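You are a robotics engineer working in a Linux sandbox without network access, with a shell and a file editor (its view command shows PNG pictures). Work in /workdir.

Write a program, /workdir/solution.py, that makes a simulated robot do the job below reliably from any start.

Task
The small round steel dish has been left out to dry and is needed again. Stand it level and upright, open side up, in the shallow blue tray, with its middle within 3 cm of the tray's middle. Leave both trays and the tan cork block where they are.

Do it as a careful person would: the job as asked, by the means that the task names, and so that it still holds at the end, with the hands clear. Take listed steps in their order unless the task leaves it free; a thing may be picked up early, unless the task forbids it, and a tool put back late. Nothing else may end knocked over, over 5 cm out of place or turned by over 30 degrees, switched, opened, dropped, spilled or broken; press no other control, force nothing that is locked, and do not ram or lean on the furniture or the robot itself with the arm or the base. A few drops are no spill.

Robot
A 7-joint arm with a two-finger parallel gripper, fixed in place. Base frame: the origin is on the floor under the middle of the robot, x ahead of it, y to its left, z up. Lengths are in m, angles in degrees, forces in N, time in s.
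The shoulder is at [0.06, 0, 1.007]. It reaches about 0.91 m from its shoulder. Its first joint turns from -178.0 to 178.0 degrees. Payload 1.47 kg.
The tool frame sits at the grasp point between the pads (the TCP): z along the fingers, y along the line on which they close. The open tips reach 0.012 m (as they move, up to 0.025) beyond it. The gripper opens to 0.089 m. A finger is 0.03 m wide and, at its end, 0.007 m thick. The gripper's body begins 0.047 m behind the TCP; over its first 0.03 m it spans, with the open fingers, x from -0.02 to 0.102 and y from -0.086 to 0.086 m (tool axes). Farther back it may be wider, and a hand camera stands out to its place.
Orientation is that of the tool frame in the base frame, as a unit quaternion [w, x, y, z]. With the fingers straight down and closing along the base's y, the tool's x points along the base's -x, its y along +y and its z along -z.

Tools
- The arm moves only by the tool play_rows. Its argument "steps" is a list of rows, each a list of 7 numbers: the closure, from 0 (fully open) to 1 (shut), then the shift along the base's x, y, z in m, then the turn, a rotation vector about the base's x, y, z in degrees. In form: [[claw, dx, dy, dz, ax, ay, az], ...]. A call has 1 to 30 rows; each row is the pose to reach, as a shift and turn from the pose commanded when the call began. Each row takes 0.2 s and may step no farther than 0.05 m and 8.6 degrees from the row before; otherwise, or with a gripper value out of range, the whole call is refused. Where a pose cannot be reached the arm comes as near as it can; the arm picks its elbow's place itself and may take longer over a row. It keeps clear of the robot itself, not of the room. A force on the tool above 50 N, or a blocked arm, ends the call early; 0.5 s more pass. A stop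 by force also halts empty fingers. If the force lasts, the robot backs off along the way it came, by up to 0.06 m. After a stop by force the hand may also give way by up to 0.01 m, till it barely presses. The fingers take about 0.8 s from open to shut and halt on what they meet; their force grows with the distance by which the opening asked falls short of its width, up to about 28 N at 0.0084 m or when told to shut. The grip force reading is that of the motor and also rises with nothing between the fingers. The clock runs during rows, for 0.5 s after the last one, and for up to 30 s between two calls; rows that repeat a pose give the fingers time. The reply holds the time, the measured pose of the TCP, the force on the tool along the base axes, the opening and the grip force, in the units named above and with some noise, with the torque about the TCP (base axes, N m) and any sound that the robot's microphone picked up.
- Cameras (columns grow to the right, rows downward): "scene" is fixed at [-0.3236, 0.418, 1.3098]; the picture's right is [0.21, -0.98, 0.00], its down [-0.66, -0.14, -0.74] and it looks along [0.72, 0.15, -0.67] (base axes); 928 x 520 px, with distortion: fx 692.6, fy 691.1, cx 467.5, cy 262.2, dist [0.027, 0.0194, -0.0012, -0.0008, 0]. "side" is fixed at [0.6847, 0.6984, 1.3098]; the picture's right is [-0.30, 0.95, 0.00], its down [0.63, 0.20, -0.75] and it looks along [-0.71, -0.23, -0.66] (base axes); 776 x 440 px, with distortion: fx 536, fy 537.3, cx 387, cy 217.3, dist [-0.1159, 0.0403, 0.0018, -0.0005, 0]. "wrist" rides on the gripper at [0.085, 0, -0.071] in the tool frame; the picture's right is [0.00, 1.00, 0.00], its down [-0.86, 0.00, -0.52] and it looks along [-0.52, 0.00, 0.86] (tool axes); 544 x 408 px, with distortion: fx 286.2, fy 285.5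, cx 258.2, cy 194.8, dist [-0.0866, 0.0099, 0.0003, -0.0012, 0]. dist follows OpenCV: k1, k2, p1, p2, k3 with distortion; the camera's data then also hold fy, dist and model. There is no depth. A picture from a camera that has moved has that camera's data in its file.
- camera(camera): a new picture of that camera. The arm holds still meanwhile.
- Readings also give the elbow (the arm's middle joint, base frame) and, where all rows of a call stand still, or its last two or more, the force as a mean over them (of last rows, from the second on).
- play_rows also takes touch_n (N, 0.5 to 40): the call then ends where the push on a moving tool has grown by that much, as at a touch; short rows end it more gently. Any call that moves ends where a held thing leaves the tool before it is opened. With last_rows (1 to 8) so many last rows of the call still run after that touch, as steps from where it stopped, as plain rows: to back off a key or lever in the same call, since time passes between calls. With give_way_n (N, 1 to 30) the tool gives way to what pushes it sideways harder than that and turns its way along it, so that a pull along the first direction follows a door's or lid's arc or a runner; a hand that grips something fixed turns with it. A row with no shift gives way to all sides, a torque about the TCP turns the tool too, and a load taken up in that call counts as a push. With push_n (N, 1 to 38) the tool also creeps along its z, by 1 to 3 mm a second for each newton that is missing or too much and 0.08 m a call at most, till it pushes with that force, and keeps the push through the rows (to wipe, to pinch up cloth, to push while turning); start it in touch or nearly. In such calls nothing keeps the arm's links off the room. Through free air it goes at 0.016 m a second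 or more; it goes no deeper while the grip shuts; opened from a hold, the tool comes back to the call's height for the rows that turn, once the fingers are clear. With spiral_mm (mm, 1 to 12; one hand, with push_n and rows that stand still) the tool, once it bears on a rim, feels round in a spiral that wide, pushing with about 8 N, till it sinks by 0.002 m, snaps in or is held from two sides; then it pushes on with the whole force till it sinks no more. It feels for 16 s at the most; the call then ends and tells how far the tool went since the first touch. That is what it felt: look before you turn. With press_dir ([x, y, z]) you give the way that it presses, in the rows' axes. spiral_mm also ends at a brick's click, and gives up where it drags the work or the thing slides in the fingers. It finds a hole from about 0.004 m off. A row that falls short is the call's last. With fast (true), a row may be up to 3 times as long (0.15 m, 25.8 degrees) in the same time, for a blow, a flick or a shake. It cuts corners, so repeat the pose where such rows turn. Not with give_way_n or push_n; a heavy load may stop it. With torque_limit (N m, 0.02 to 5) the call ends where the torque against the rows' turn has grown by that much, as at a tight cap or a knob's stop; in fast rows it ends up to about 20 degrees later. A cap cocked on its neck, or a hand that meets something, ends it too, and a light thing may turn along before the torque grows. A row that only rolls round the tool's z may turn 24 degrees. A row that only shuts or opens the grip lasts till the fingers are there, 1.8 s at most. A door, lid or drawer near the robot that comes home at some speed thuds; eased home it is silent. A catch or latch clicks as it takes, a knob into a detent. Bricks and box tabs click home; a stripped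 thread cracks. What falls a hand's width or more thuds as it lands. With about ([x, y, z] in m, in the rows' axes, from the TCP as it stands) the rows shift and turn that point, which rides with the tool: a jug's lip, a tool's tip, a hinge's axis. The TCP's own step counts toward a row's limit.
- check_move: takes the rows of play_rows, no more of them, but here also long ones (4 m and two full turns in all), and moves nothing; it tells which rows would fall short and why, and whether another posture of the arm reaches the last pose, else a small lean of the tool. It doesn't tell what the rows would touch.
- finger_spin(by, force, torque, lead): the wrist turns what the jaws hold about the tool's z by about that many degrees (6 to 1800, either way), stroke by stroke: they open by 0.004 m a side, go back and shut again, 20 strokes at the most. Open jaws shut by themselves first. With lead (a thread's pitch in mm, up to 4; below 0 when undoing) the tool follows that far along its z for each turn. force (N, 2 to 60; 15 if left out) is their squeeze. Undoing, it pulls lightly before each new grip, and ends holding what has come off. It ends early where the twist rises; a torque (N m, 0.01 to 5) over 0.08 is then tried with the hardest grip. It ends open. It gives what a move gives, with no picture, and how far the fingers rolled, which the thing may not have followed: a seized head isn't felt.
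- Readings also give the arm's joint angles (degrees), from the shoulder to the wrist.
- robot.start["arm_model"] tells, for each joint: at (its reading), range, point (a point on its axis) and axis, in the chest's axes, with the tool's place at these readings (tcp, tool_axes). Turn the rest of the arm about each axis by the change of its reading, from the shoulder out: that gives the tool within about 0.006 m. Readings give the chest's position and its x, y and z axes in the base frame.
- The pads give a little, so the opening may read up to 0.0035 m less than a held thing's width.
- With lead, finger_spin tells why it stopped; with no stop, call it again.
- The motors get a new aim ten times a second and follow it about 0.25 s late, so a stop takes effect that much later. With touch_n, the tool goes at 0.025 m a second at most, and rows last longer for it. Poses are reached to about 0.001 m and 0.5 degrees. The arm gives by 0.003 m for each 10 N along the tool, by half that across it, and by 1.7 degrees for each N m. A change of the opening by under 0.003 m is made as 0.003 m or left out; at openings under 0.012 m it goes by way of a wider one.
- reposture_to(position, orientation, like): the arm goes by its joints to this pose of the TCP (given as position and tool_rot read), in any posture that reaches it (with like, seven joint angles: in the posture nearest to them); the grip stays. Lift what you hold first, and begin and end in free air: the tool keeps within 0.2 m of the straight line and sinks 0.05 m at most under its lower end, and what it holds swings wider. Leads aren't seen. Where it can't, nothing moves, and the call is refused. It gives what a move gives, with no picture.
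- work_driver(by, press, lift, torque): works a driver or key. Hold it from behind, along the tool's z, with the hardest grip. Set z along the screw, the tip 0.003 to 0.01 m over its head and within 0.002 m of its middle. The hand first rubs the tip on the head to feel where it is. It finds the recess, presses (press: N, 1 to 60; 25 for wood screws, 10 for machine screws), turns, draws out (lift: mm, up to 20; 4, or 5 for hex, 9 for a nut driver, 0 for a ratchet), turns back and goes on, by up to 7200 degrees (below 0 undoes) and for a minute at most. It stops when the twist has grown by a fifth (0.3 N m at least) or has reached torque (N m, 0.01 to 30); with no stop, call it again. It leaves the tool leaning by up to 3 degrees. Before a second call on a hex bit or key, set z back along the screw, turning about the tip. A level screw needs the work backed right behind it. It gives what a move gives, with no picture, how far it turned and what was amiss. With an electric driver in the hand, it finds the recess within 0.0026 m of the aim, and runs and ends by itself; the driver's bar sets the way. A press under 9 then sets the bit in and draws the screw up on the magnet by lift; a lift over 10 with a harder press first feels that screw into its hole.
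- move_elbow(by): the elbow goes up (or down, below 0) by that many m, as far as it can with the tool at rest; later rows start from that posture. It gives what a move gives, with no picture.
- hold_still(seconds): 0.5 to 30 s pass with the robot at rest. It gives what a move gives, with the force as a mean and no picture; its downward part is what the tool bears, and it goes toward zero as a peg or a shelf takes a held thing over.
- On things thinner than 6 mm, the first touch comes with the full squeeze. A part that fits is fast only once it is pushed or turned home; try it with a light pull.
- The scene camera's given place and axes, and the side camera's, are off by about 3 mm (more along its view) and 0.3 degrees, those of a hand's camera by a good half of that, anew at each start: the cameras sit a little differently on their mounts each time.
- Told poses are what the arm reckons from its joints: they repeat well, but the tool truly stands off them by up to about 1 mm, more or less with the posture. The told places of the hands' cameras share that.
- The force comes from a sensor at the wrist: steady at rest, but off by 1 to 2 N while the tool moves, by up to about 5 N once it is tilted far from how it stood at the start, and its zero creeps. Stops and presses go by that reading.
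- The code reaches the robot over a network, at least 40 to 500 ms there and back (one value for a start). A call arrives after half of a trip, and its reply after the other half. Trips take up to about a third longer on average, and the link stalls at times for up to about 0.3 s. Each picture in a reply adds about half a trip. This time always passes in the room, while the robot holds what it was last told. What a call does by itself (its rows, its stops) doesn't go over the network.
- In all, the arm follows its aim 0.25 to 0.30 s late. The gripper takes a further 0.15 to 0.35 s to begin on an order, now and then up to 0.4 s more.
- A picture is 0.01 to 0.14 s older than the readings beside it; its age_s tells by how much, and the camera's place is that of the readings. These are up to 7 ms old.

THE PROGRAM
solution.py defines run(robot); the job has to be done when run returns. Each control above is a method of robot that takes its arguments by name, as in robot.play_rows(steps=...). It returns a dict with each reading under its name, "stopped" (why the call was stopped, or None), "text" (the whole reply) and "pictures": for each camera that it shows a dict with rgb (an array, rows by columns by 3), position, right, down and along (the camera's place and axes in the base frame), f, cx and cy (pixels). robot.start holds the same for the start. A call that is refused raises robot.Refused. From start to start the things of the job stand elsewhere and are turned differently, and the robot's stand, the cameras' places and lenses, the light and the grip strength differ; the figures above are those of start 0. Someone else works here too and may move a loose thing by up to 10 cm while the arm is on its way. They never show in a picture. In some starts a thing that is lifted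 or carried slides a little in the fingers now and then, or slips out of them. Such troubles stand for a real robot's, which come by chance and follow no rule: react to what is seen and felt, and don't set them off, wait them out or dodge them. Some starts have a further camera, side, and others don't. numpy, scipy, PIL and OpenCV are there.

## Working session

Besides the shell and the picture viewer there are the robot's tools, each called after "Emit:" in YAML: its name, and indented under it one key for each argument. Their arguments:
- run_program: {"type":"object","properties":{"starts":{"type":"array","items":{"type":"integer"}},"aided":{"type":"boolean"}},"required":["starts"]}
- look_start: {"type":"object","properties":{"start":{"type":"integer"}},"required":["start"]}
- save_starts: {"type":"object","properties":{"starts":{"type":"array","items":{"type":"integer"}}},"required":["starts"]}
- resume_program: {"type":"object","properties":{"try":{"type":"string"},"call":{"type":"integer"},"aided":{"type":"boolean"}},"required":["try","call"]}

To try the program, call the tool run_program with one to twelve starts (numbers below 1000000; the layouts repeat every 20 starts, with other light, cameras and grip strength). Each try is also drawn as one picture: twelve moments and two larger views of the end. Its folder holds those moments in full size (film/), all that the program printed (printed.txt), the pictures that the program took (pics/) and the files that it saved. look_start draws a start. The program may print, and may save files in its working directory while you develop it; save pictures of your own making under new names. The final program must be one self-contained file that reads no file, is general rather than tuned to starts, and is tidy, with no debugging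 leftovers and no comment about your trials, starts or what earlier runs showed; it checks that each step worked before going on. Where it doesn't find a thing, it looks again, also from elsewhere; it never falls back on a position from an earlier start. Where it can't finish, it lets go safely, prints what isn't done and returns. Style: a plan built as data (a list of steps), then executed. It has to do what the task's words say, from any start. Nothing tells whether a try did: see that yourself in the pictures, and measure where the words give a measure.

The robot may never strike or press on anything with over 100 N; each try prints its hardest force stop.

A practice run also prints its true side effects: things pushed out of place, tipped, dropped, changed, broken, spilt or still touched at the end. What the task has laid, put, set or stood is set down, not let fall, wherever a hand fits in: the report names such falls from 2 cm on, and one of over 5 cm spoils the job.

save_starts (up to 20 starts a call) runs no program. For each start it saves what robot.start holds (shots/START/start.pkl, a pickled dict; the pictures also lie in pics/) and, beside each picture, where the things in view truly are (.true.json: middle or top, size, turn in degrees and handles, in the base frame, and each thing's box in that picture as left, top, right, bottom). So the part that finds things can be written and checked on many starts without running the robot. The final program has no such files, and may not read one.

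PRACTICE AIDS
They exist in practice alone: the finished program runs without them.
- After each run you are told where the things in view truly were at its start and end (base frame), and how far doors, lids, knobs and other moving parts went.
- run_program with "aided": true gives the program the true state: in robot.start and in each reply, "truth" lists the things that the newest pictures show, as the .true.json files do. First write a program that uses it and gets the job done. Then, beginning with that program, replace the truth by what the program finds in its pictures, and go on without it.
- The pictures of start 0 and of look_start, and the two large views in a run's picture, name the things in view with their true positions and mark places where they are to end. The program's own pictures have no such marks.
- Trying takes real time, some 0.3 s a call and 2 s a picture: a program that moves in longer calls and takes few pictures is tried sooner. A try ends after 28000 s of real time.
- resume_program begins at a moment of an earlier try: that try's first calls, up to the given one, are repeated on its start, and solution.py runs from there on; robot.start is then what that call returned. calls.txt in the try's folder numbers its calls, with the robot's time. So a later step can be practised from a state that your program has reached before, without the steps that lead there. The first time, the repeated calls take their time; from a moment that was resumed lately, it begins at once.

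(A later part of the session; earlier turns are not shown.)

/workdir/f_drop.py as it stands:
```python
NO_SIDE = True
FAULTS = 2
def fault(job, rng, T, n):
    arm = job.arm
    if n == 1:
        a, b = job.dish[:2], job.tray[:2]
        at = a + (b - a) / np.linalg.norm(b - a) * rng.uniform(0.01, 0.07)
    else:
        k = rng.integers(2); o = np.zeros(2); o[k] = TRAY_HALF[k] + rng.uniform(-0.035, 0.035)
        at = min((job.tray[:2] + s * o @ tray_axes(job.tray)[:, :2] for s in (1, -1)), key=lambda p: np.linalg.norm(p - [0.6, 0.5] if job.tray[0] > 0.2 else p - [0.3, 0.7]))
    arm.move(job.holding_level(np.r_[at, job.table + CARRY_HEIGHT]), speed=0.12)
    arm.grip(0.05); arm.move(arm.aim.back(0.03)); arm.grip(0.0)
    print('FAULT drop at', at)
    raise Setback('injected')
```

View /workdir/runs/021_start2019/film.png

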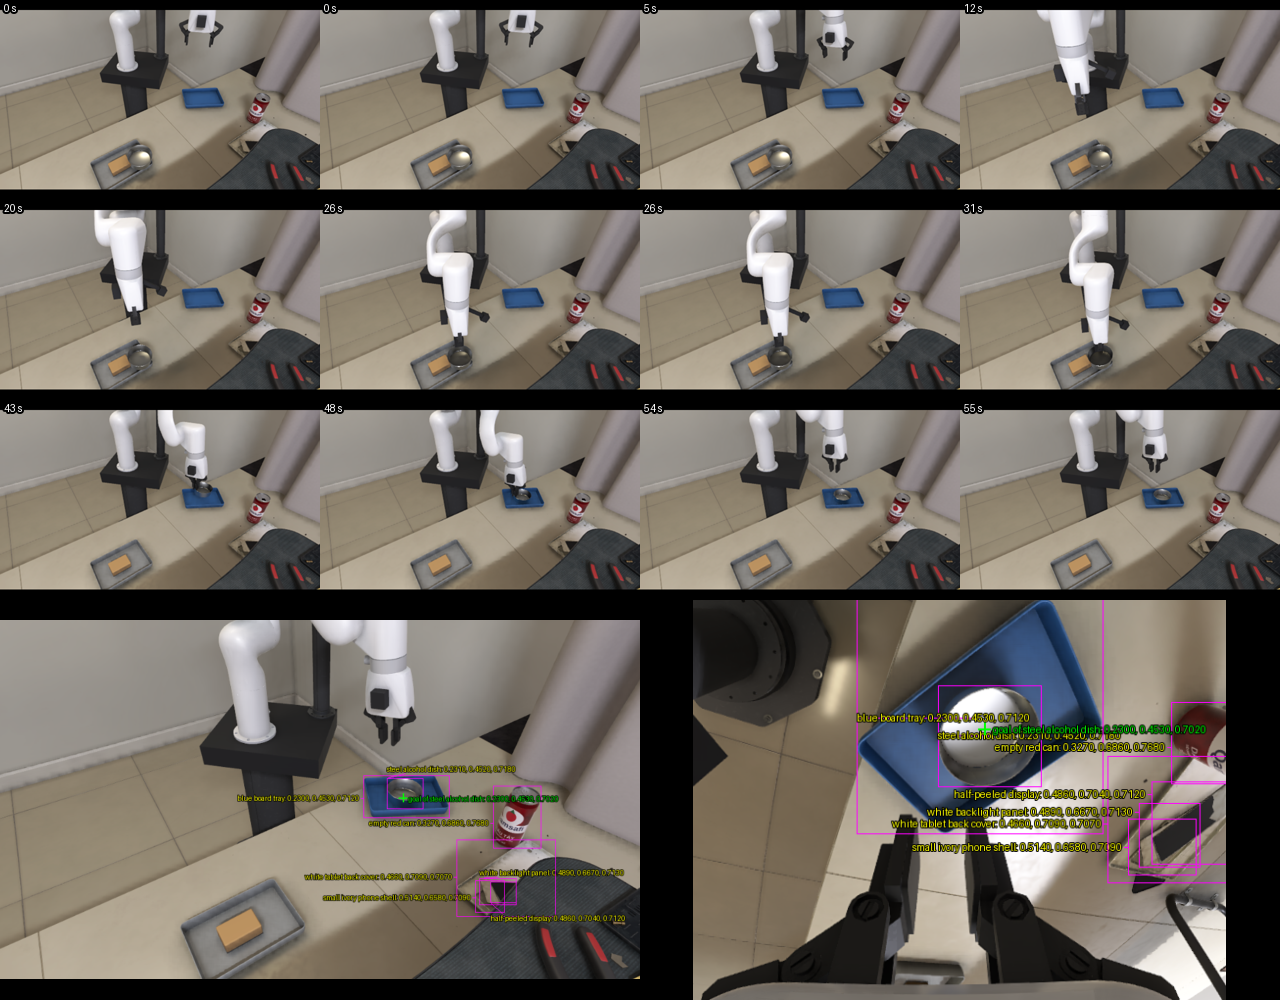

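Emit:
run_program:
  starts: [3000,3001,3002,3003,3004,3005,3006,3007,3008,3009]

```text
start 3000: the program ran to its end; ended at 48 s after 39 calls; force stops 0; side effects: none; picture: runs/022_start3000/film.png
truly, at the start (base frame, m): steel alcohol dish middle [0.28, 0.63, 0.742], turned 0.0 degrees; board tray top [0.125, 0.63, 0.702], turned 114.0 degrees; blue board tray middle [0.125, 0.63, 0.712], turned 114.0 degrees; cork sanding block middle [0.348, 0.6, 0.715], turned 0.0 degrees; grey scrap tray middle [0.34, 0.6, 0.712], turned 0.0 degrees
truly, at the end (base frame, m): steel alcohol dish middle [0.125, 0.63, 0.718], turned -5.0 degrees; board tray top [0.125, 0.63, 0.702], turned 114.0 degrees; blue board tray middle [0.125, 0.63, 0.712], turned 114.0 degrees; grey scrap tray middle [0.34, 0.6, 0.712], turned 0.0 degrees; cork sanding block middle [0.348, 0.6, 0.715], turned 0.0 degrees; tiny screw middle [0.102, 0.917, 0.951], turned -150.0 degrees; small ivory phone shell middle [-0.101, 0.829, 0.709], turned -5.0 degrees; white backlight panel middle [-0.126, 0.817, 0.713], turned -38.0 degrees; black phone back cover middle [-0.067, 0.859, 0.702], turned 38.0 degrees; foil tape strip middle [0.271, 0.935, 0.952], turned -16.0 degrees; charging board middle [0.252, 0.957, 0.954], turned -16.0 degrees; empty red can middle [-0.254, 0.716, 0.768], turned -42.0 degrees; half-peeled display middle [-0.154, 0.842, 0.712], turned -32.0 degrees; brass stud middle [0.018, 0.971, 0.954], turned 143.0 degrees; foil tape tail middle [0.276, 0.954, 0.952], turned to -0.2 degrees (shut 0.0, open 100.0); stripped phone frame middle [0.312, 0.94, 0.953], turned -16.0 degrees
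truly, parts that move: pliers handle turns from 0 (shut) to 38 (open) degrees: 0 at the start, 0 to 0 on the way, 0 at the end; foil tape tail turns from 0 (shut) to 100 (open) degrees: -0.2 at the start, -0.2 to -0.2 on the way, -0.2 at the end; foil tape tail turns from 0 (shut) to 100 (open) degrees: -0.2 at the start, -0.2 to -0.2 on the way, -0.2 at the end; foil tape tail turns from 0 (shut) to 100 (open) degrees: 0.2 at the start, 0.2 to 0.2 on the way, 0.2 at the end; curved tweezers arm turns from 0 (shut) to 4 (open) degrees: -0 at the start, -0 to -0 on the way, -0 at the end
The dish stands in the blue tray, 1 mm from its middle, level within 1 degrees.

start 3001: the program ran to its end; ended at 56 s after 40 calls; force stops 0; side effects: none; picture: runs/022_start3001/film.png
truly, at the start (base frame, m): steel alcohol dish middle [0.644, 0.318, 0.742], turned -45.0 degrees; board tray top [0.229, 0.484, 0.702], turned 133.0 degrees; cork sanding block middle [0.67, 0.249, 0.715], turned -45.0 degrees; grey scrap tray middle [0.665, 0.255, 0.712], turned -45.0 degrees
truly, at the end (base frame, m): steel alcohol dish middle [0.229, 0.485, 0.718], turned 11.0 degrees; board tray top [0.229, 0.484, 0.702], turned 133.0 degrees; blue board tray middle [0.229, 0.484, 0.712], turned 133.0 degrees; empty red can middle [0.327, 0.757, 0.768], turned -87.0 degrees
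truly, parts that move: foil tape tail turns from 0 (shut) to 100 (open) degrees: -0.2 at the start, -0.2 to -0.2 on the way, -0.2 at the end; foil tape tail turns from 0 (shut) to 100 (open) degrees: 0.2 at the start, 0.2 to 0.2 on the way, 0.2 at the end; curved tweezers arm turns from 0 (shut) to 4 (open) degrees: -0 at the start, -0 to -0 on the way, -0 at the end; pliers handle turns from 0 (shut) to 38 (open) degrees: 0 at the start, 0 to 0 on the way, 0 at the end
The dish stands in the blue tray, 2 mm from its middle, level within 1 degrees.

start 3002: the program ran to its end; ended at 45 s after 40 calls; force stops 0; side effects: none; picture: runs/022_start3002/film.png
truly, at the start (base frame, m): steel alcohol dish middle [0.28, 0.68, 0.742], turned 0.0 degrees; board tray top [0.091, 0.579, 0.702], turned -127.0 degrees; blue board tray middle [0.091, 0.579, 0.712], turned -127.0 degrees
truly, at the end (base frame, m): steel alcohol dish middle [0.09, 0.579, 0.718], turned -43.0 degrees; board tray top [0.091, 0.579, 0.702], turned -127.0 degrees; blue board tray middle [0.091, 0.579, 0.712], turned -127.0 degrees; grey scrap tray middle [0.34, 0.65, 0.712], turned 0.0 degrees; cork sanding block middle [0.348, 0.65, 0.715], turned 0.0 degrees; empty red can middle [-0.254, 0.766, 0.768], turned -42.0 degrees; small ivory phone shell middle [-0.101, 0.879, 0.709], turned -5.0 degrees; white backlight panel middle [-0.126, 0.867, 0.713], turned -38.0 degrees
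truly, parts that move: foil tape tail turns from 0 (shut) to 100 (open) degrees: -0.2 at the start, -0.2 to -0.2 on the way, -0.2 at the end; foil tape tail turns from 0 (shut) to 100 (open) degrees: 0.2 at the start, 0.2 to 0.2 on the way, 0.2 at the end; curved tweezers arm turns from 0 (shut) to 4 (open) degrees: -0 at the start, -0 to -0 on the way, -0 at the end; pliers handle turns from 0 (shut) to 38 (open) degrees: 0 at the start, 0 to 0 on the way, 0 at the end
The dish stands in the blue tray, 1 mm from its middle, level within 2 degrees.

start 3003: the program ran to its end; ended at 58 s after 39 calls; force stops 0; side effects: none; picture: runs/022_start3003/film.png
truly, at the start (base frame, m): steel alcohol dish middle [0.573, 0.319, 0.742], turned -45.0 degrees; board tray top [0.292, 0.525, 0.702], turned -172.0 degrees; cork sanding block middle [0.6, 0.249, 0.715], turned -45.0 degrees; grey scrap tray middle [0.594, 0.255, 0.712], turned -45.0 degrees; blue board tray middle [0.292, 0.525, 0.712], turned -172.0 degrees
truly, at the end (base frame, m): steel alcohol dish middle [0.291, 0.526, 0.718], turned -35.0 degrees; board tray top [0.292, 0.525, 0.702], turned -172.0 degrees; blue board tray middle [0.292, 0.525, 0.712], turned -172.0 degrees; empty red can middle [0.256, 0.757, 0.768], turned -87.0 degrees; white backlight panel middle [0.418, 0.738, 0.713], turned -83.0 degrees; small ivory phone shell middle [0.443, 0.729, 0.709], turned -50.0 degrees; white tablet back cover middle [0.395, 0.78, 0.707], turned -44.0 degrees; half-peeled display middle [0.415, 0.775, 0.712], turned -77.0 degrees; black phone back cover middle [0.489, 0.726, 0.702], turned -7.0 degrees; grey scrap tray middle [0.594, 0.255, 0.712], turned -45.0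 degrees; cork sanding block middle [0.6, 0.248, 0.715], turned -45.0 degrees
truly, parts that move: curved tweezers arm turns from 0 (shut) to 4 (open) degrees: -0 at the start, -0 to -0 on the way, -0 at the end; pliers handle turns from 0 (shut) to 38 (open) degrees: 0 at the start, 0 to 0 on the way, 0 at the end
The dish stands in the blue tray, 1 mm from its middle, level within 2 degrees.

start 3004: the program ran to its end; ended at 52 s after 40 calls; force stops 0; side effects: none; picture: runs/022_start3004/film.png
truly, at the start (base frame, m): steel alcohol dish middle [0.644, 0.389, 0.742], turned -45.0 degrees; board tray top [0.425, 0.572, 0.702], turned 144.0 degrees
truly, at the end (base frame, m): steel alcohol dish middle [0.427, 0.571, 0.718], turned -89.0 degrees; board tray top [0.425, 0.572, 0.702], turned 144.0 degrees; blue board tray middle [0.425, 0.572, 0.712], turned 144.0 degrees; empty red can middle [0.326, 0.828, 0.768], turned -87.0 degrees; white backlight panel middle [0.489, 0.809, 0.713], turned -83.0 degrees; small ivory phone shell middle [0.514, 0.799, 0.709], turned -50.0 degrees; black phone back cover middle [0.559, 0.796, 0.702], turned -7.0 degrees; half-peeled display middle [0.486, 0.845, 0.712], turned -77.0 degrees; white tablet back cover middle [0.466, 0.851, 0.707], turned -44.0 degrees; grey scrap tray middle [0.665, 0.326, 0.712], turned -45.0 degrees; cork sanding block middle [0.67, 0.32, 0.715], turned -45.0 degrees; brass stud middle [0.699, 0.816, 0.954], turned 98.0 degrees
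truly, parts that move: foil tape tail turns from 0 (shut) to 100 (open) degrees: -0.2 at the start, -0.2 to -0.2 on the way, -0.2 at the end; foil tape tail turns from 0 (shut) to 100 (open) degrees: 0.2 at the start, 0.2 to 0.2 on the way, 0.2 at the end; curved tweezers arm turns from 0 (shut) to 4 (open) degrees: -0 at the start, -0 to -0 on the way, -0 at the end; pliers handle turns from 0 (shut) to 38 (open) degrees: 0 at the start, 0 to 0 on the way, 0 at the end
The dish stands in the blue tray, 4 mm from its middle, level within 1 degrees.

start 3005: the program ran to its end; ended at 56 s after 40 calls; force stops 0; side effects: none; picture: runs/022_start3005/film.png
truly, at the start (base frame, m): steel alcohol dish middle [0.679, 0.283, 0.742], turned -45.0 degrees; board tray top [0.305, 0.513, 0.702], turned 169.0 degrees; cork sanding block middle [0.706, 0.214, 0.715], turned -45.0 degrees; grey scrap tray middle [0.7, 0.219, 0.712], turned -45.0 degrees
truly, at the end (base frame, m): steel alcohol dish middle [0.302, 0.513, 0.718], turned -31.0 degrees; board tray top [0.305, 0.513, 0.702], turned 169.0 degrees; blue board tray middle [0.305, 0.513, 0.712], turned 169.0 degrees; empty red can middle [0.362, 0.722, 0.768], turned -87.0 degrees; white backlight panel middle [0.524, 0.703, 0.713], turned -83.0 degrees; white tablet back cover middle [0.501, 0.745, 0.707], turned -44.0 degrees; small ivory phone shell middle [0.549, 0.693, 0.709], turned -50.0 degrees; half-peeled display middle [0.521, 0.739, 0.712], turned -77.0 degrees; black phone back cover middle [0.595, 0.69, 0.702], turned -7.0 degrees
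truly, parts that move: near board catch slides from 0 (shut) to 1 (open) mm: -0 at the start, -0 to -0 on the way, -0 at the end; foil tape tail turns from 0 (shut) to 100 (open) degrees: -0.2 at the start, -0.2 to -0.2 on the way, -0.2 at the end; foil tape tail turns from 0 (shut) to 100 (open) degrees: 0.2 at the start, 0.2 to 0.2 on the way, 0.2 at the end; curved tweezers arm turns from 0 (shut) to 4 (open) degrees: -0 at the start, -0 to -0 on the way, -0 at the end; pliers handle turns from 0 (shut) to 38 (open) degrees: 0 at the start, 0 to 0 on the way, 0 at the end
The dish stands in the blue tray, 2 mm from its middle, level within 1 degrees.

start 3006: the program ran to its end; ended at 48 s after 40 calls; force stops 0; side effects: none; picture: runs/022_start3006/film.png
truly, at the start (base frame, m): steel alcohol dish middle [0.644, 0.319, 0.742], turned -45.0 degrees; board tray top [0.307, 0.45, 0.702], turned 131.0 degrees; blue board tray middle [0.307, 0.45, 0.712], turned 131.0 degrees
truly, at the end (base frame, m): steel alcohol dish middle [0.306, 0.45, 0.718], turned -39.0 degrees; board tray top [0.307, 0.45, 0.702], turned 131.0 degrees; blue board tray middle [0.307, 0.45, 0.712], turned 131.0 degrees; empty red can middle [0.327, 0.757, 0.768], turned -87.0 degrees; grey scrap tray middle [0.665, 0.255, 0.712], turned -45.0 degrees; white backlight panel middle [0.489, 0.738, 0.713], turned -83.0 degrees; cork sanding block middle [0.67, 0.249, 0.715], turned -45.0 degrees; small ivory phone shell middle [0.514, 0.729, 0.709], turned -50.0 degrees
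truly, parts that move: curved tweezers arm turns from 0 (shut) to 4 (open) degrees: -0 at the start, -0 to -0 on the way, -0 at the end; pliers handle turns from 0 (shut) to 38 (open) degrees: 0 at the start, 0 to 0 on the way, 0 at the end
The dish stands in the blue tray, 1 mm from its middle, level within 1 degrees.

start 3007: the program ran to its end; ended at 51 s after 40 calls; force stops 0; side effects: none; picture: runs/022_start3007/film.png
truly, at the start (base frame, m): steel alcohol dish middle [0.644, 0.319, 0.742], turned -45.0 degrees; board tray top [0.322, 0.441, 0.702], turned -147.0 degrees; blue board tray middle [0.322, 0.441, 0.712], turned -147.0 degrees; cork sanding block middle [0.67, 0.249, 0.715], turned -45.0 degrees; grey scrap tray middle [0.665, 0.255, 0.712], turned -45.0 degrees
truly, at the end (base frame, m): steel alcohol dish middle [0.321, 0.443, 0.718], turned -16.0 degrees; board tray top [0.322, 0.441, 0.702], turned -147.0 degrees; blue board tray middle [0.322, 0.441, 0.712], turned -147.0 degrees; empty red can middle [0.327, 0.757, 0.768], turned -87.0 degrees; white backlight panel middle [0.489, 0.738, 0.713], turned -83.0 degrees; grey scrap tray middle [0.665, 0.255, 0.712], turned -45.0 degrees; cork sanding block middle [0.67, 0.249, 0.715], turned -45.0 degrees; small ivory phone shell middle [0.514, 0.729, 0.709], turned -50.0 degrees
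truly, parts that move: foil tape tail turns from 0 (shut) to 100 (open) degrees: -0.2 at the start, -0.2 to -0.2 on the way, -0.2 at the end; foil tape tail turns from 0 (shut) to 100 (open) degrees: 0.2 at the start, 0.2 to 0.2 on the way, 0.2 at the end; curved tweezers arm turns from 0 (shut) to 4 (open) degrees: -0 at the start, -0 to -0 on the way, -0 at the end; pliers handle turns from 0 (shut) to 38 (open) degrees: 0 at the start, 0 to 0 on the way, 0 at the end
The dish stands in the blue tray, 2 mm from its middle, level within 2 degrees.

start 3008: the program ran to its end; ended at 43 s after 40 calls; force stops 0; side effects: none; picture: runs/022_start3008/film.png
truly, at the start (base frame, m): steel alcohol dish middle [0.18, 0.68, 0.742], turned 0.0 degrees; board tray top [-0.011, 0.592, 0.702], turned -131.0 degrees; blue board tray middle [-0.011, 0.592, 0.712], turned -131.0 degrees; grey scrap tray middle [0.24, 0.65, 0.712], turned 0.0 degrees; cork sanding block middle [0.248, 0.65, 0.715], turned 0.0 degrees
truly, at the end (base frame, m): steel alcohol dish middle [-0.011, 0.591, 0.718], turned -22.0 degrees; board tray top [-0.011, 0.592, 0.702], turned -131.0 degrees; blue board tray middle [-0.011, 0.592, 0.712], turned -131.0 degrees; grey scrap tray middle [0.24, 0.65, 0.712], turned 0.0 degrees; cork sanding block middle [0.248, 0.65, 0.715], turned 0.0 degrees; small ivory phone shell middle [-0.201, 0.879, 0.709], turned -5.0 degrees; white backlight panel middle [-0.226, 0.867, 0.713], turned -38.0 degrees; empty red can middle [-0.354, 0.766, 0.768], turned -42.0 degrees; black phone back cover middle [-0.167, 0.909, 0.702], turned 38.0 degrees
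truly, parts that move: foil tape tail turns from 0 (shut) to 100 (open) degrees: -0.2 at the start, -0.2 to -0.2 on the way, -0.2 at the end; foil tape tail turns from 0 (shut) to 100 (open) degrees: 0.2 at the start, 0.2 to 0.2 on the way, 0.2 at the end; curved tweezers arm turns from 0 (shut) to 4 (open) degrees: -0 at the start, -0 to -0 on the way, -0 at the end; pliers handle turns from 0 (shut) to 38 (open) degrees: 0 at the start, 0 to 0 on the way, 0 at the end
The dish stands in the blue tray, 1 mm from its middle, level within 2 degrees.

start 3009: the program ran to its end; ended at 45 s after 39 calls; force stops 0; side effects: none; picture: runs/022_start3009/film.png
truly, at the start (base frame, m): steel alcohol dish middle [0.28, 0.68, 0.742], turned 0.0 degrees; board tray top [0.028, 0.547, 0.702], turned -18.0 degrees; blue board tray middle [0.028, 0.547, 0.712], turned -18.0 degrees
truly, at the end (base frame, m): steel alcohol dish middle [0.026, 0.547, 0.718], turned 21.0 degrees; board tray top [0.028, 0.547, 0.702], turned -18.0 degrees; blue board tray middle [0.028, 0.547, 0.712], turned -18.0 degrees; grey scrap tray middle [0.34, 0.65, 0.712], turned 0.0 degrees; cork sanding block middle [0.348, 0.65, 0.715], turned 0.0 degrees; empty red can middle [-0.254, 0.766, 0.768], turned -42.0 degrees; white backlight panel middle [-0.126, 0.867, 0.713], turned -38.0 degrees; small ivory phone shell middle [-0.101, 0.879, 0.709], turned -5.0 degrees
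truly, parts that move: foil tape tail turns from 0 (shut) to 100 (open) degrees: -0.2 at the start, -0.2 to -0.2 on the way, -0.2 at the end; foil tape tail turns from 0 (shut) to 100 (open) degrees: 0.2 at the start, 0.2 to 0.2 on the way, 0.2 at the end; curved tweezers arm turns from 0 (shut) to 4 (open) degrees: -0 at the start, -0 to -0 on the way, -0 at the end; pliers handle turns from 0 (shut) to 38 (open) degrees: 0 at the start, 0 to 0 on the way, 0 at the end
The dish stands in the blue tray, 1 mm from its middle, level within 2 degrees.
```

```bash
cd /workdir && cat main.py tail.py f_drop.py > solution.py
```

```text
(no output)
```

Emit:
run_program:
  starts: [101,108,110,113,116,119]
  aided: true

```text
start 101: the program ran to its end; ended at 123 s after 101 calls; force stops 0; side effects: none; picture: runs/023_start101/film.png
truly, at the start (base frame, m): steel alcohol dish middle [0.644, 0.318, 0.742], turned -45.0 degrees; board tray top [0.229, 0.484, 0.702], turned 133.0 degrees; blue board tray middle [0.229, 0.484, 0.712], turned 133.0 degrees; empty red can middle [0.327, 0.757, 0.768], turned -87.0 degrees
truly, at the end (base frame, m): steel alcohol dish middle [0.229, 0.481, 0.718], turned -27.0 degrees; board tray top [0.23, 0.482, 0.702], turned 133.0 degrees; blue board tray middle [0.23, 0.482, 0.712], turned 133.0 degrees; empty red can middle [0.327, 0.757, 0.768], turned -87.0 degrees; white backlight panel middle [0.489, 0.738, 0.713], turned -83.0 degrees
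truly, parts that move: foil tape tail turns from 0 (shut) to 100 (open) degrees: -0.2 at the start, -0.2 to -0.2 on the way, -0.2 at the end; curved tweezers arm turns from 0 (shut) to 4 (open) degrees: -0 at the start, -0 to -0 on the way, -0 at the end; pliers handle turns from 0 (shut) to 38 (open) degrees: 0 at the start, 0 to 0 on the way, 0 at the end

start 108: the program ran to its end; ended at 143 s after 101 calls; force stops 0; side effects: none; picture: runs/023_start108/film.png
truly, at the start (base frame, m): steel alcohol dish middle [0.18, 0.68, 0.742], turned 0.0 degrees; board tray top [-0.011, 0.592, 0.702], turned -131.0 degrees; blue board tray middle [-0.011, 0.592, 0.712], turned -131.0 degrees; cork sanding block middle [0.248, 0.65, 0.715], turned 0.0 degrees; grey scrap tray middle [0.24, 0.65, 0.712], turned 0.0 degrees
truly, at the end (base frame, m): steel alcohol dish middle [-0.011, 0.592, 0.718], turned -50.0 degrees; board tray top [-0.011, 0.592, 0.702], turned -131.0 degrees; blue board tray middle [-0.011, 0.592, 0.712], turned -131.0 degrees; cork sanding block middle [0.249, 0.65, 0.715], turned 0.0 degrees; grey scrap tray middle [0.241, 0.65, 0.712], turned 0.0 degrees
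truly, parts that move: foil tape tail turns from 0 (shut) to 100 (open) degrees: -0.2 at the start, -0.2 to -0.2 on the way, -0.2 at the end; foil tape tail turns from 0 (shut) to 100 (open) degrees: 0.2 at the start, 0.2 to 0.2 on the way, 0.2 at the end; curved tweezers arm turns from 0 (shut) to 4 (open) degrees: -0 at the start, -0 to -0 on the way, -0 at the end; pliers handle turns from 0 (shut) to 38 (open) degrees: 0 at the start, 0 to 0 on the way, 0 at the end; foil tape tail turns from 0 (shut) to 100 (open) degrees: -0.2 at the start, -0.2 to -0.2 on the way, -0.2 at the end

start 110: the program ran to its end; ended at 154 s after 104 calls; force stops 0; side effects: none; picture: runs/023_start110/film.png
truly, at the start (base frame, m): steel alcohol dish middle [0.608, 0.354, 0.742], turned -45.0 degrees; board tray top [0.34, 0.565, 0.702], turned 69.0 degrees; blue board tray middle [0.34, 0.565, 0.712], turned 69.0 degrees
truly, at the end (base frame, m): steel alcohol dish middle [0.339, 0.565, 0.718], turned 115.0 degrees; board tray top [0.34, 0.565, 0.702], turned 69.0 degrees; blue board tray middle [0.34, 0.565, 0.712], turned 69.0 degrees; empty red can middle [0.291, 0.792, 0.768], turned -87.0 degrees; white backlight panel middle [0.453, 0.773, 0.713], turned -83.0 degrees; small ivory phone shell middle [0.479, 0.764, 0.709], turned -50.0 degrees; half-peeled display middle [0.451, 0.81, 0.712], turned -77.0 degrees; white tablet back cover middle [0.43, 0.815, 0.707], turned -44.0 degrees; black phone back cover middle [0.524, 0.761, 0.702], turned -7.0 degrees; grey scrap tray middle [0.629, 0.29, 0.712], turned -45.0 degrees; cork sanding block middle [0.636, 0.283, 0.715], turned -46.0 degrees
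truly, parts that move: near board catch slides from 0 (shut) to 1 (open) mm: -0 at the start, -0 to -0 on the way, -0 at the end; foil tape tail turns from 0 (shut) to 100 (open) degrees: -0.2 at the start, -0.2 to -0.2 on the way, -0.2 at the end; foil tape tail turns from 0 (shut) to 100 (open) degrees: 0.2 at the start, 0.2 to 0.2 on the way, 0.2 at the end; curved tweezers arm turns from 0 (shut) to 4 (open) degrees: -0 at the start, -0 to -0 on the way, -0 at the end; pliers handle turns from 0 (shut) to 38 (open) degrees: 0 at the start, 0 to 0 on the way, 0 at the end; foil tape tail turns from 0 (shut) to 100 (open) degrees: -0.2 at the start, -0.2 to -0.2 on the way, -0.2 at the end

start 113: the program ran to its end; ended at 122 s after 102 calls; force stops 0; side effects: none; picture: runs/023_start113/film.png
truly, at the start (base frame, m): steel alcohol dish middle [0.23, 0.68, 0.742], turned 0.0 degrees; board tray top [0.034, 0.543, 0.702], turned -149.0 degrees; blue board tray middle [0.034, 0.543, 0.712], turned -149.0 degrees; empty red can middle [-0.304, 0.766, 0.768], turned -42.0 degrees
truly, at the end (base frame, m): steel alcohol dish middle [0.033, 0.543, 0.718], turned -24.0 degrees; board tray top [0.035, 0.543, 0.702], turned -149.0 degrees; blue board tray middle [0.035, 0.543, 0.712], turned -149.0 degrees; grey scrap tray middle [0.29, 0.65, 0.712], turned 0.0 degrees; cork sanding block middle [0.298, 0.65, 0.715], turned 0.0 degrees
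truly, parts that move: foil tape tail turns from 0 (shut) to 100 (open) degrees: -0.2 at the start, -0.2 to -0.2 on the way, -0.2 at the end; foil tape tail turns from 0 (shut) to 100 (open) degrees: 0.2 at the start, 0.2 to 0.2 on the way, 0.2 at the end; curved tweezers arm turns from 0 (shut) to 4 (open) degrees: -0 at the start, -0 to -0 on the way, -0 at the end; pliers handle turns from 0 (shut) to 38 (open) degrees: 0 at the start, 0 to 0 on the way, 0 at the end

start 116: the program ran to its end; ended at 123 s after 100 calls; force stops 0; side effects: none; picture: runs/023_start116/film.png
truly, at the start (base frame, m): steel alcohol dish middle [0.18, 0.73, 0.742], turned 0.0 degrees; board tray top [0.007, 0.72, 0.702], turned 28.0 degrees; blue board tray middle [0.007, 0.72, 0.712], turned 28.0 degrees
truly, at the end (base frame, m): steel alcohol dish middle [0.007, 0.72, 0.718], turned -60.0 degrees; board tray top [0.007, 0.72, 0.702], turned 27.0 degrees; blue board tray middle [0.007, 0.72, 0.712], turned 27.0 degrees; grey scrap tray middle [0.24, 0.7, 0.712], turned 0.0 degrees; cork sanding block middle [0.248, 0.7, 0.715], turned 0.0 degrees; small ivory phone shell middle [-0.201, 0.929, 0.709], turned -5.0 degrees; white backlight panel middle [-0.226, 0.917, 0.713], turned -38.0 degrees; black phone back cover middle [-0.167, 0.959, 0.702], turned 38.0 degrees; foil tape strip middle [0.171, 1.035, 0.952], turned -16.0 degrees; empty red can middle [-0.354, 0.816, 0.768], turned -42.0 degrees; half-peeled display middle [-0.254, 0.942, 0.712], turned -32.0 degrees; charging board middle [0.152, 1.057, 0.954], turned -16.0 degrees; brass stud middle [-0.082, 1.071, 0.954], turned 143.0 degrees; white tablet back cover middle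 [-0.272, 0.931, 0.707], turned 1.0 degrees; foil tape tail middle [0.176, 1.054, 0.952], turned to -0.2 degrees (shut 0.0, open 100.0); stripped phone frame middle [0.212, 1.04, 0.953], turned -16.0 degrees
truly, parts that move: pliers handle turns from 0 (shut) to 38 (open) degrees: 0 at the start, 0 to 0 on the way, 0 at the end; foil tape tail turns from 0 (shut) to 100 (open) degrees: -0.2 at the start, -0.2 to -0.2 on the way, -0.2 at the end; foil tape tail turns from 0 (shut) to 100 (open) degrees: -0.2 at the start, -0.2 to -0.2 on the way, -0.2 at the end; foil tape tail turns from 0 (shut) to 100 (open) degrees: 0.2 at the start, 0.2 to 0.2 on the way, 0.2 at the end; curved tweezers arm turns from 0 (shut) to 4 (open) degrees: -0 at the start, -0 to -0 on the way, -0 at the end

start 119: the program ran to its end; ended at 155 s after 110 calls; force stops 0; side effects: none; picture: runs/023_start119/film.png
truly, at the start (base frame, m): steel alcohol dish middle [0.644, 0.248, 0.742], turned -45.0 degrees; board tray top [0.23, 0.453, 0.702], turned -75.0 degrees; cork sanding block middle [0.67, 0.178, 0.715], turned -45.0 degrees; grey scrap tray middle [0.665, 0.184, 0.712], turned -45.0 degrees
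truly, at the end (base frame, m): steel alcohol dish middle [0.23, 0.453, 0.718], turned 71.0 degrees; board tray top [0.23, 0.453, 0.702], turned -75.0 degrees; blue board tray middle [0.23, 0.453, 0.712], turned -75.0 degrees; empty red can middle [0.327, 0.686, 0.768], turned -87.0 degrees; white backlight panel middle [0.489, 0.667, 0.713], turned -83.0 degrees; small ivory phone shell middle [0.514, 0.658, 0.709], turned -50.0 degrees; white tablet back cover middle [0.466, 0.709, 0.707], turned -44.0 degrees; half-peeled display middle [0.486, 0.704, 0.712], turned -77.0 degrees
truly, parts that move: foil tape tail turns from 0 (shut) to 100 (open) degrees: -0.2 at the start, -0.2 to -0.2 on the way, -0.2 at the end; foil tape tail turns from 0 (shut) to 100 (open) degrees: 0.2 at the start, 0.2 to 0.2 on the way, 0.2 at the end; curved tweezers arm turns from 0 (shut) to 4 (open) degrees: -0 at the start, -0 to -0 on the way, -0 at the end; pliers handle turns from 0 (shut) to 38 (open) degrees: 0 at the start, 0 to 0 on the way, 0 at the end
```

```bash
cd /workdir && cp main.py solution.py && md5sum solution.py && cmp solution.py runs/022_start3009/solution.py && echo same_as_tested; for s in 101 108 110 113 116 119; do echo == $s; grep -E "Could|stands|Not done" runs/023_start$s/out.txt | cut -c1-200; done; echo; cat runs/021_start*/printed.txt runs/022_start*/printed.txt | grep -c "stands"; cat runs/021_start*/printed.txt runs/022_start*/printed.txt | grep -c -E "Could|Not done"
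```

```text
7d97d6f4c3cae99809ea0ac524a9bf68  solution.py
same_as_tested
== 101
Could not carry it over the tray: injected.
Could not carry it over the tray: injected.
The dish stands in the blue tray, 1 mm from its middle, level within 1 degrees.
== 108
Could not carry it over the tray: injected.
Could not carry it over the tray: injected.
The dish stands in the blue tray, 0 mm from its middle, level within 1 degrees.
== 110
Could not carry it over the tray: injected.
Could not carry it over the tray: injected.
The dish stands in the blue tray, 1 mm from its middle, level within 3 degrees.
== 113
Could not carry it over the tray: injected.
Could not carry it over the tray: injected.
The dish stands in the blue tray, 1 mm from its middle, level within 2 degrees.
== 116
Could not carry it over the tray: injected.
Could not carry it over the tray: injected.
The dish stands in the blue tray, 2 mm from its middle, level within 1 degrees.
== 119
Could not carry it over the tray: injected.
Could not carry it over the tray: injected.
The dish stands in the blue tray, 1 mm from its middle, level within 2 degrees.

20
0
```

View /workdir/runs/022_start3004/film.png

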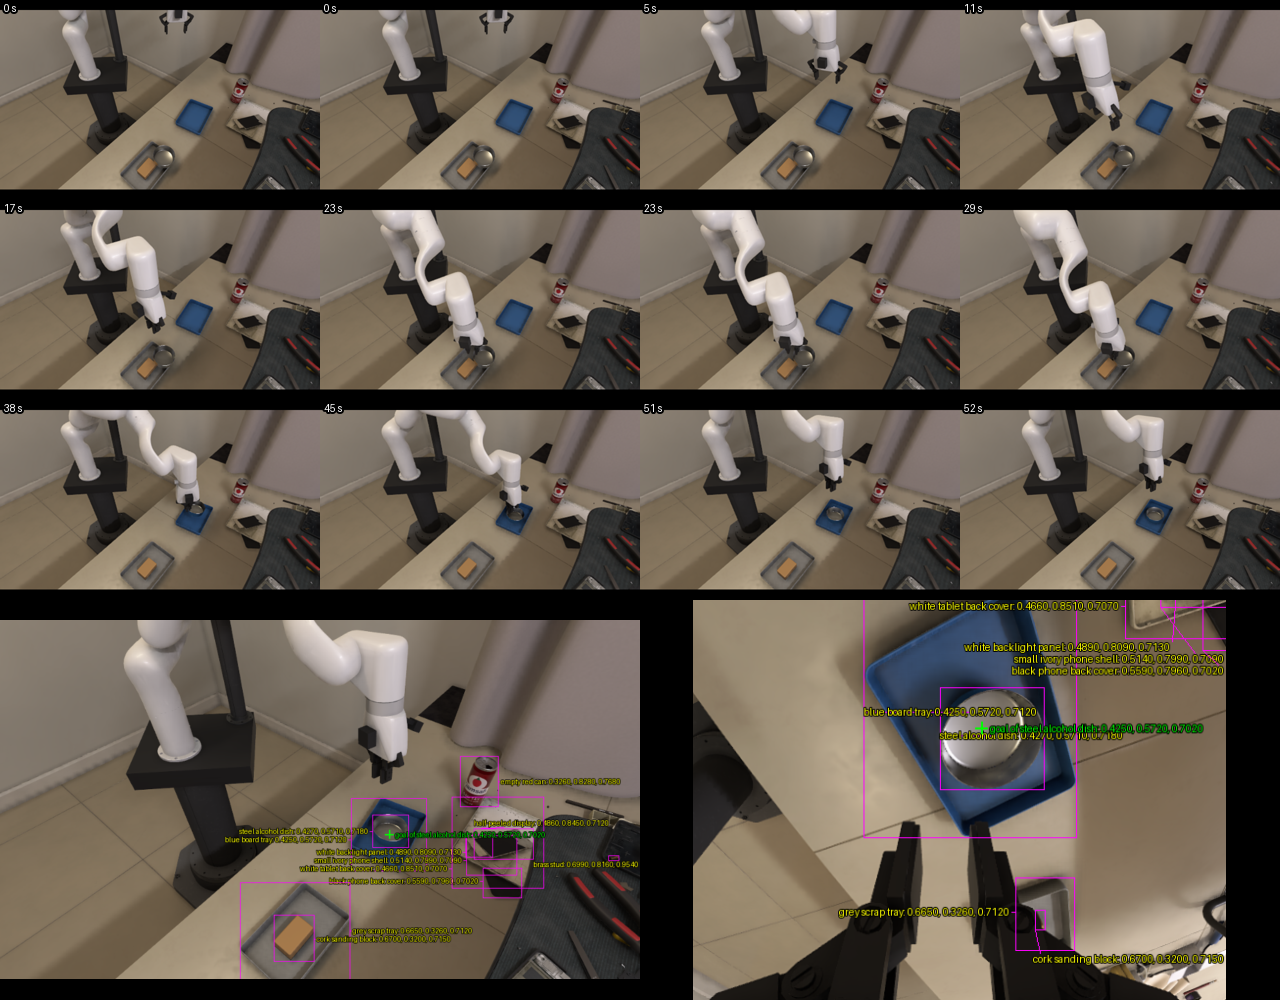

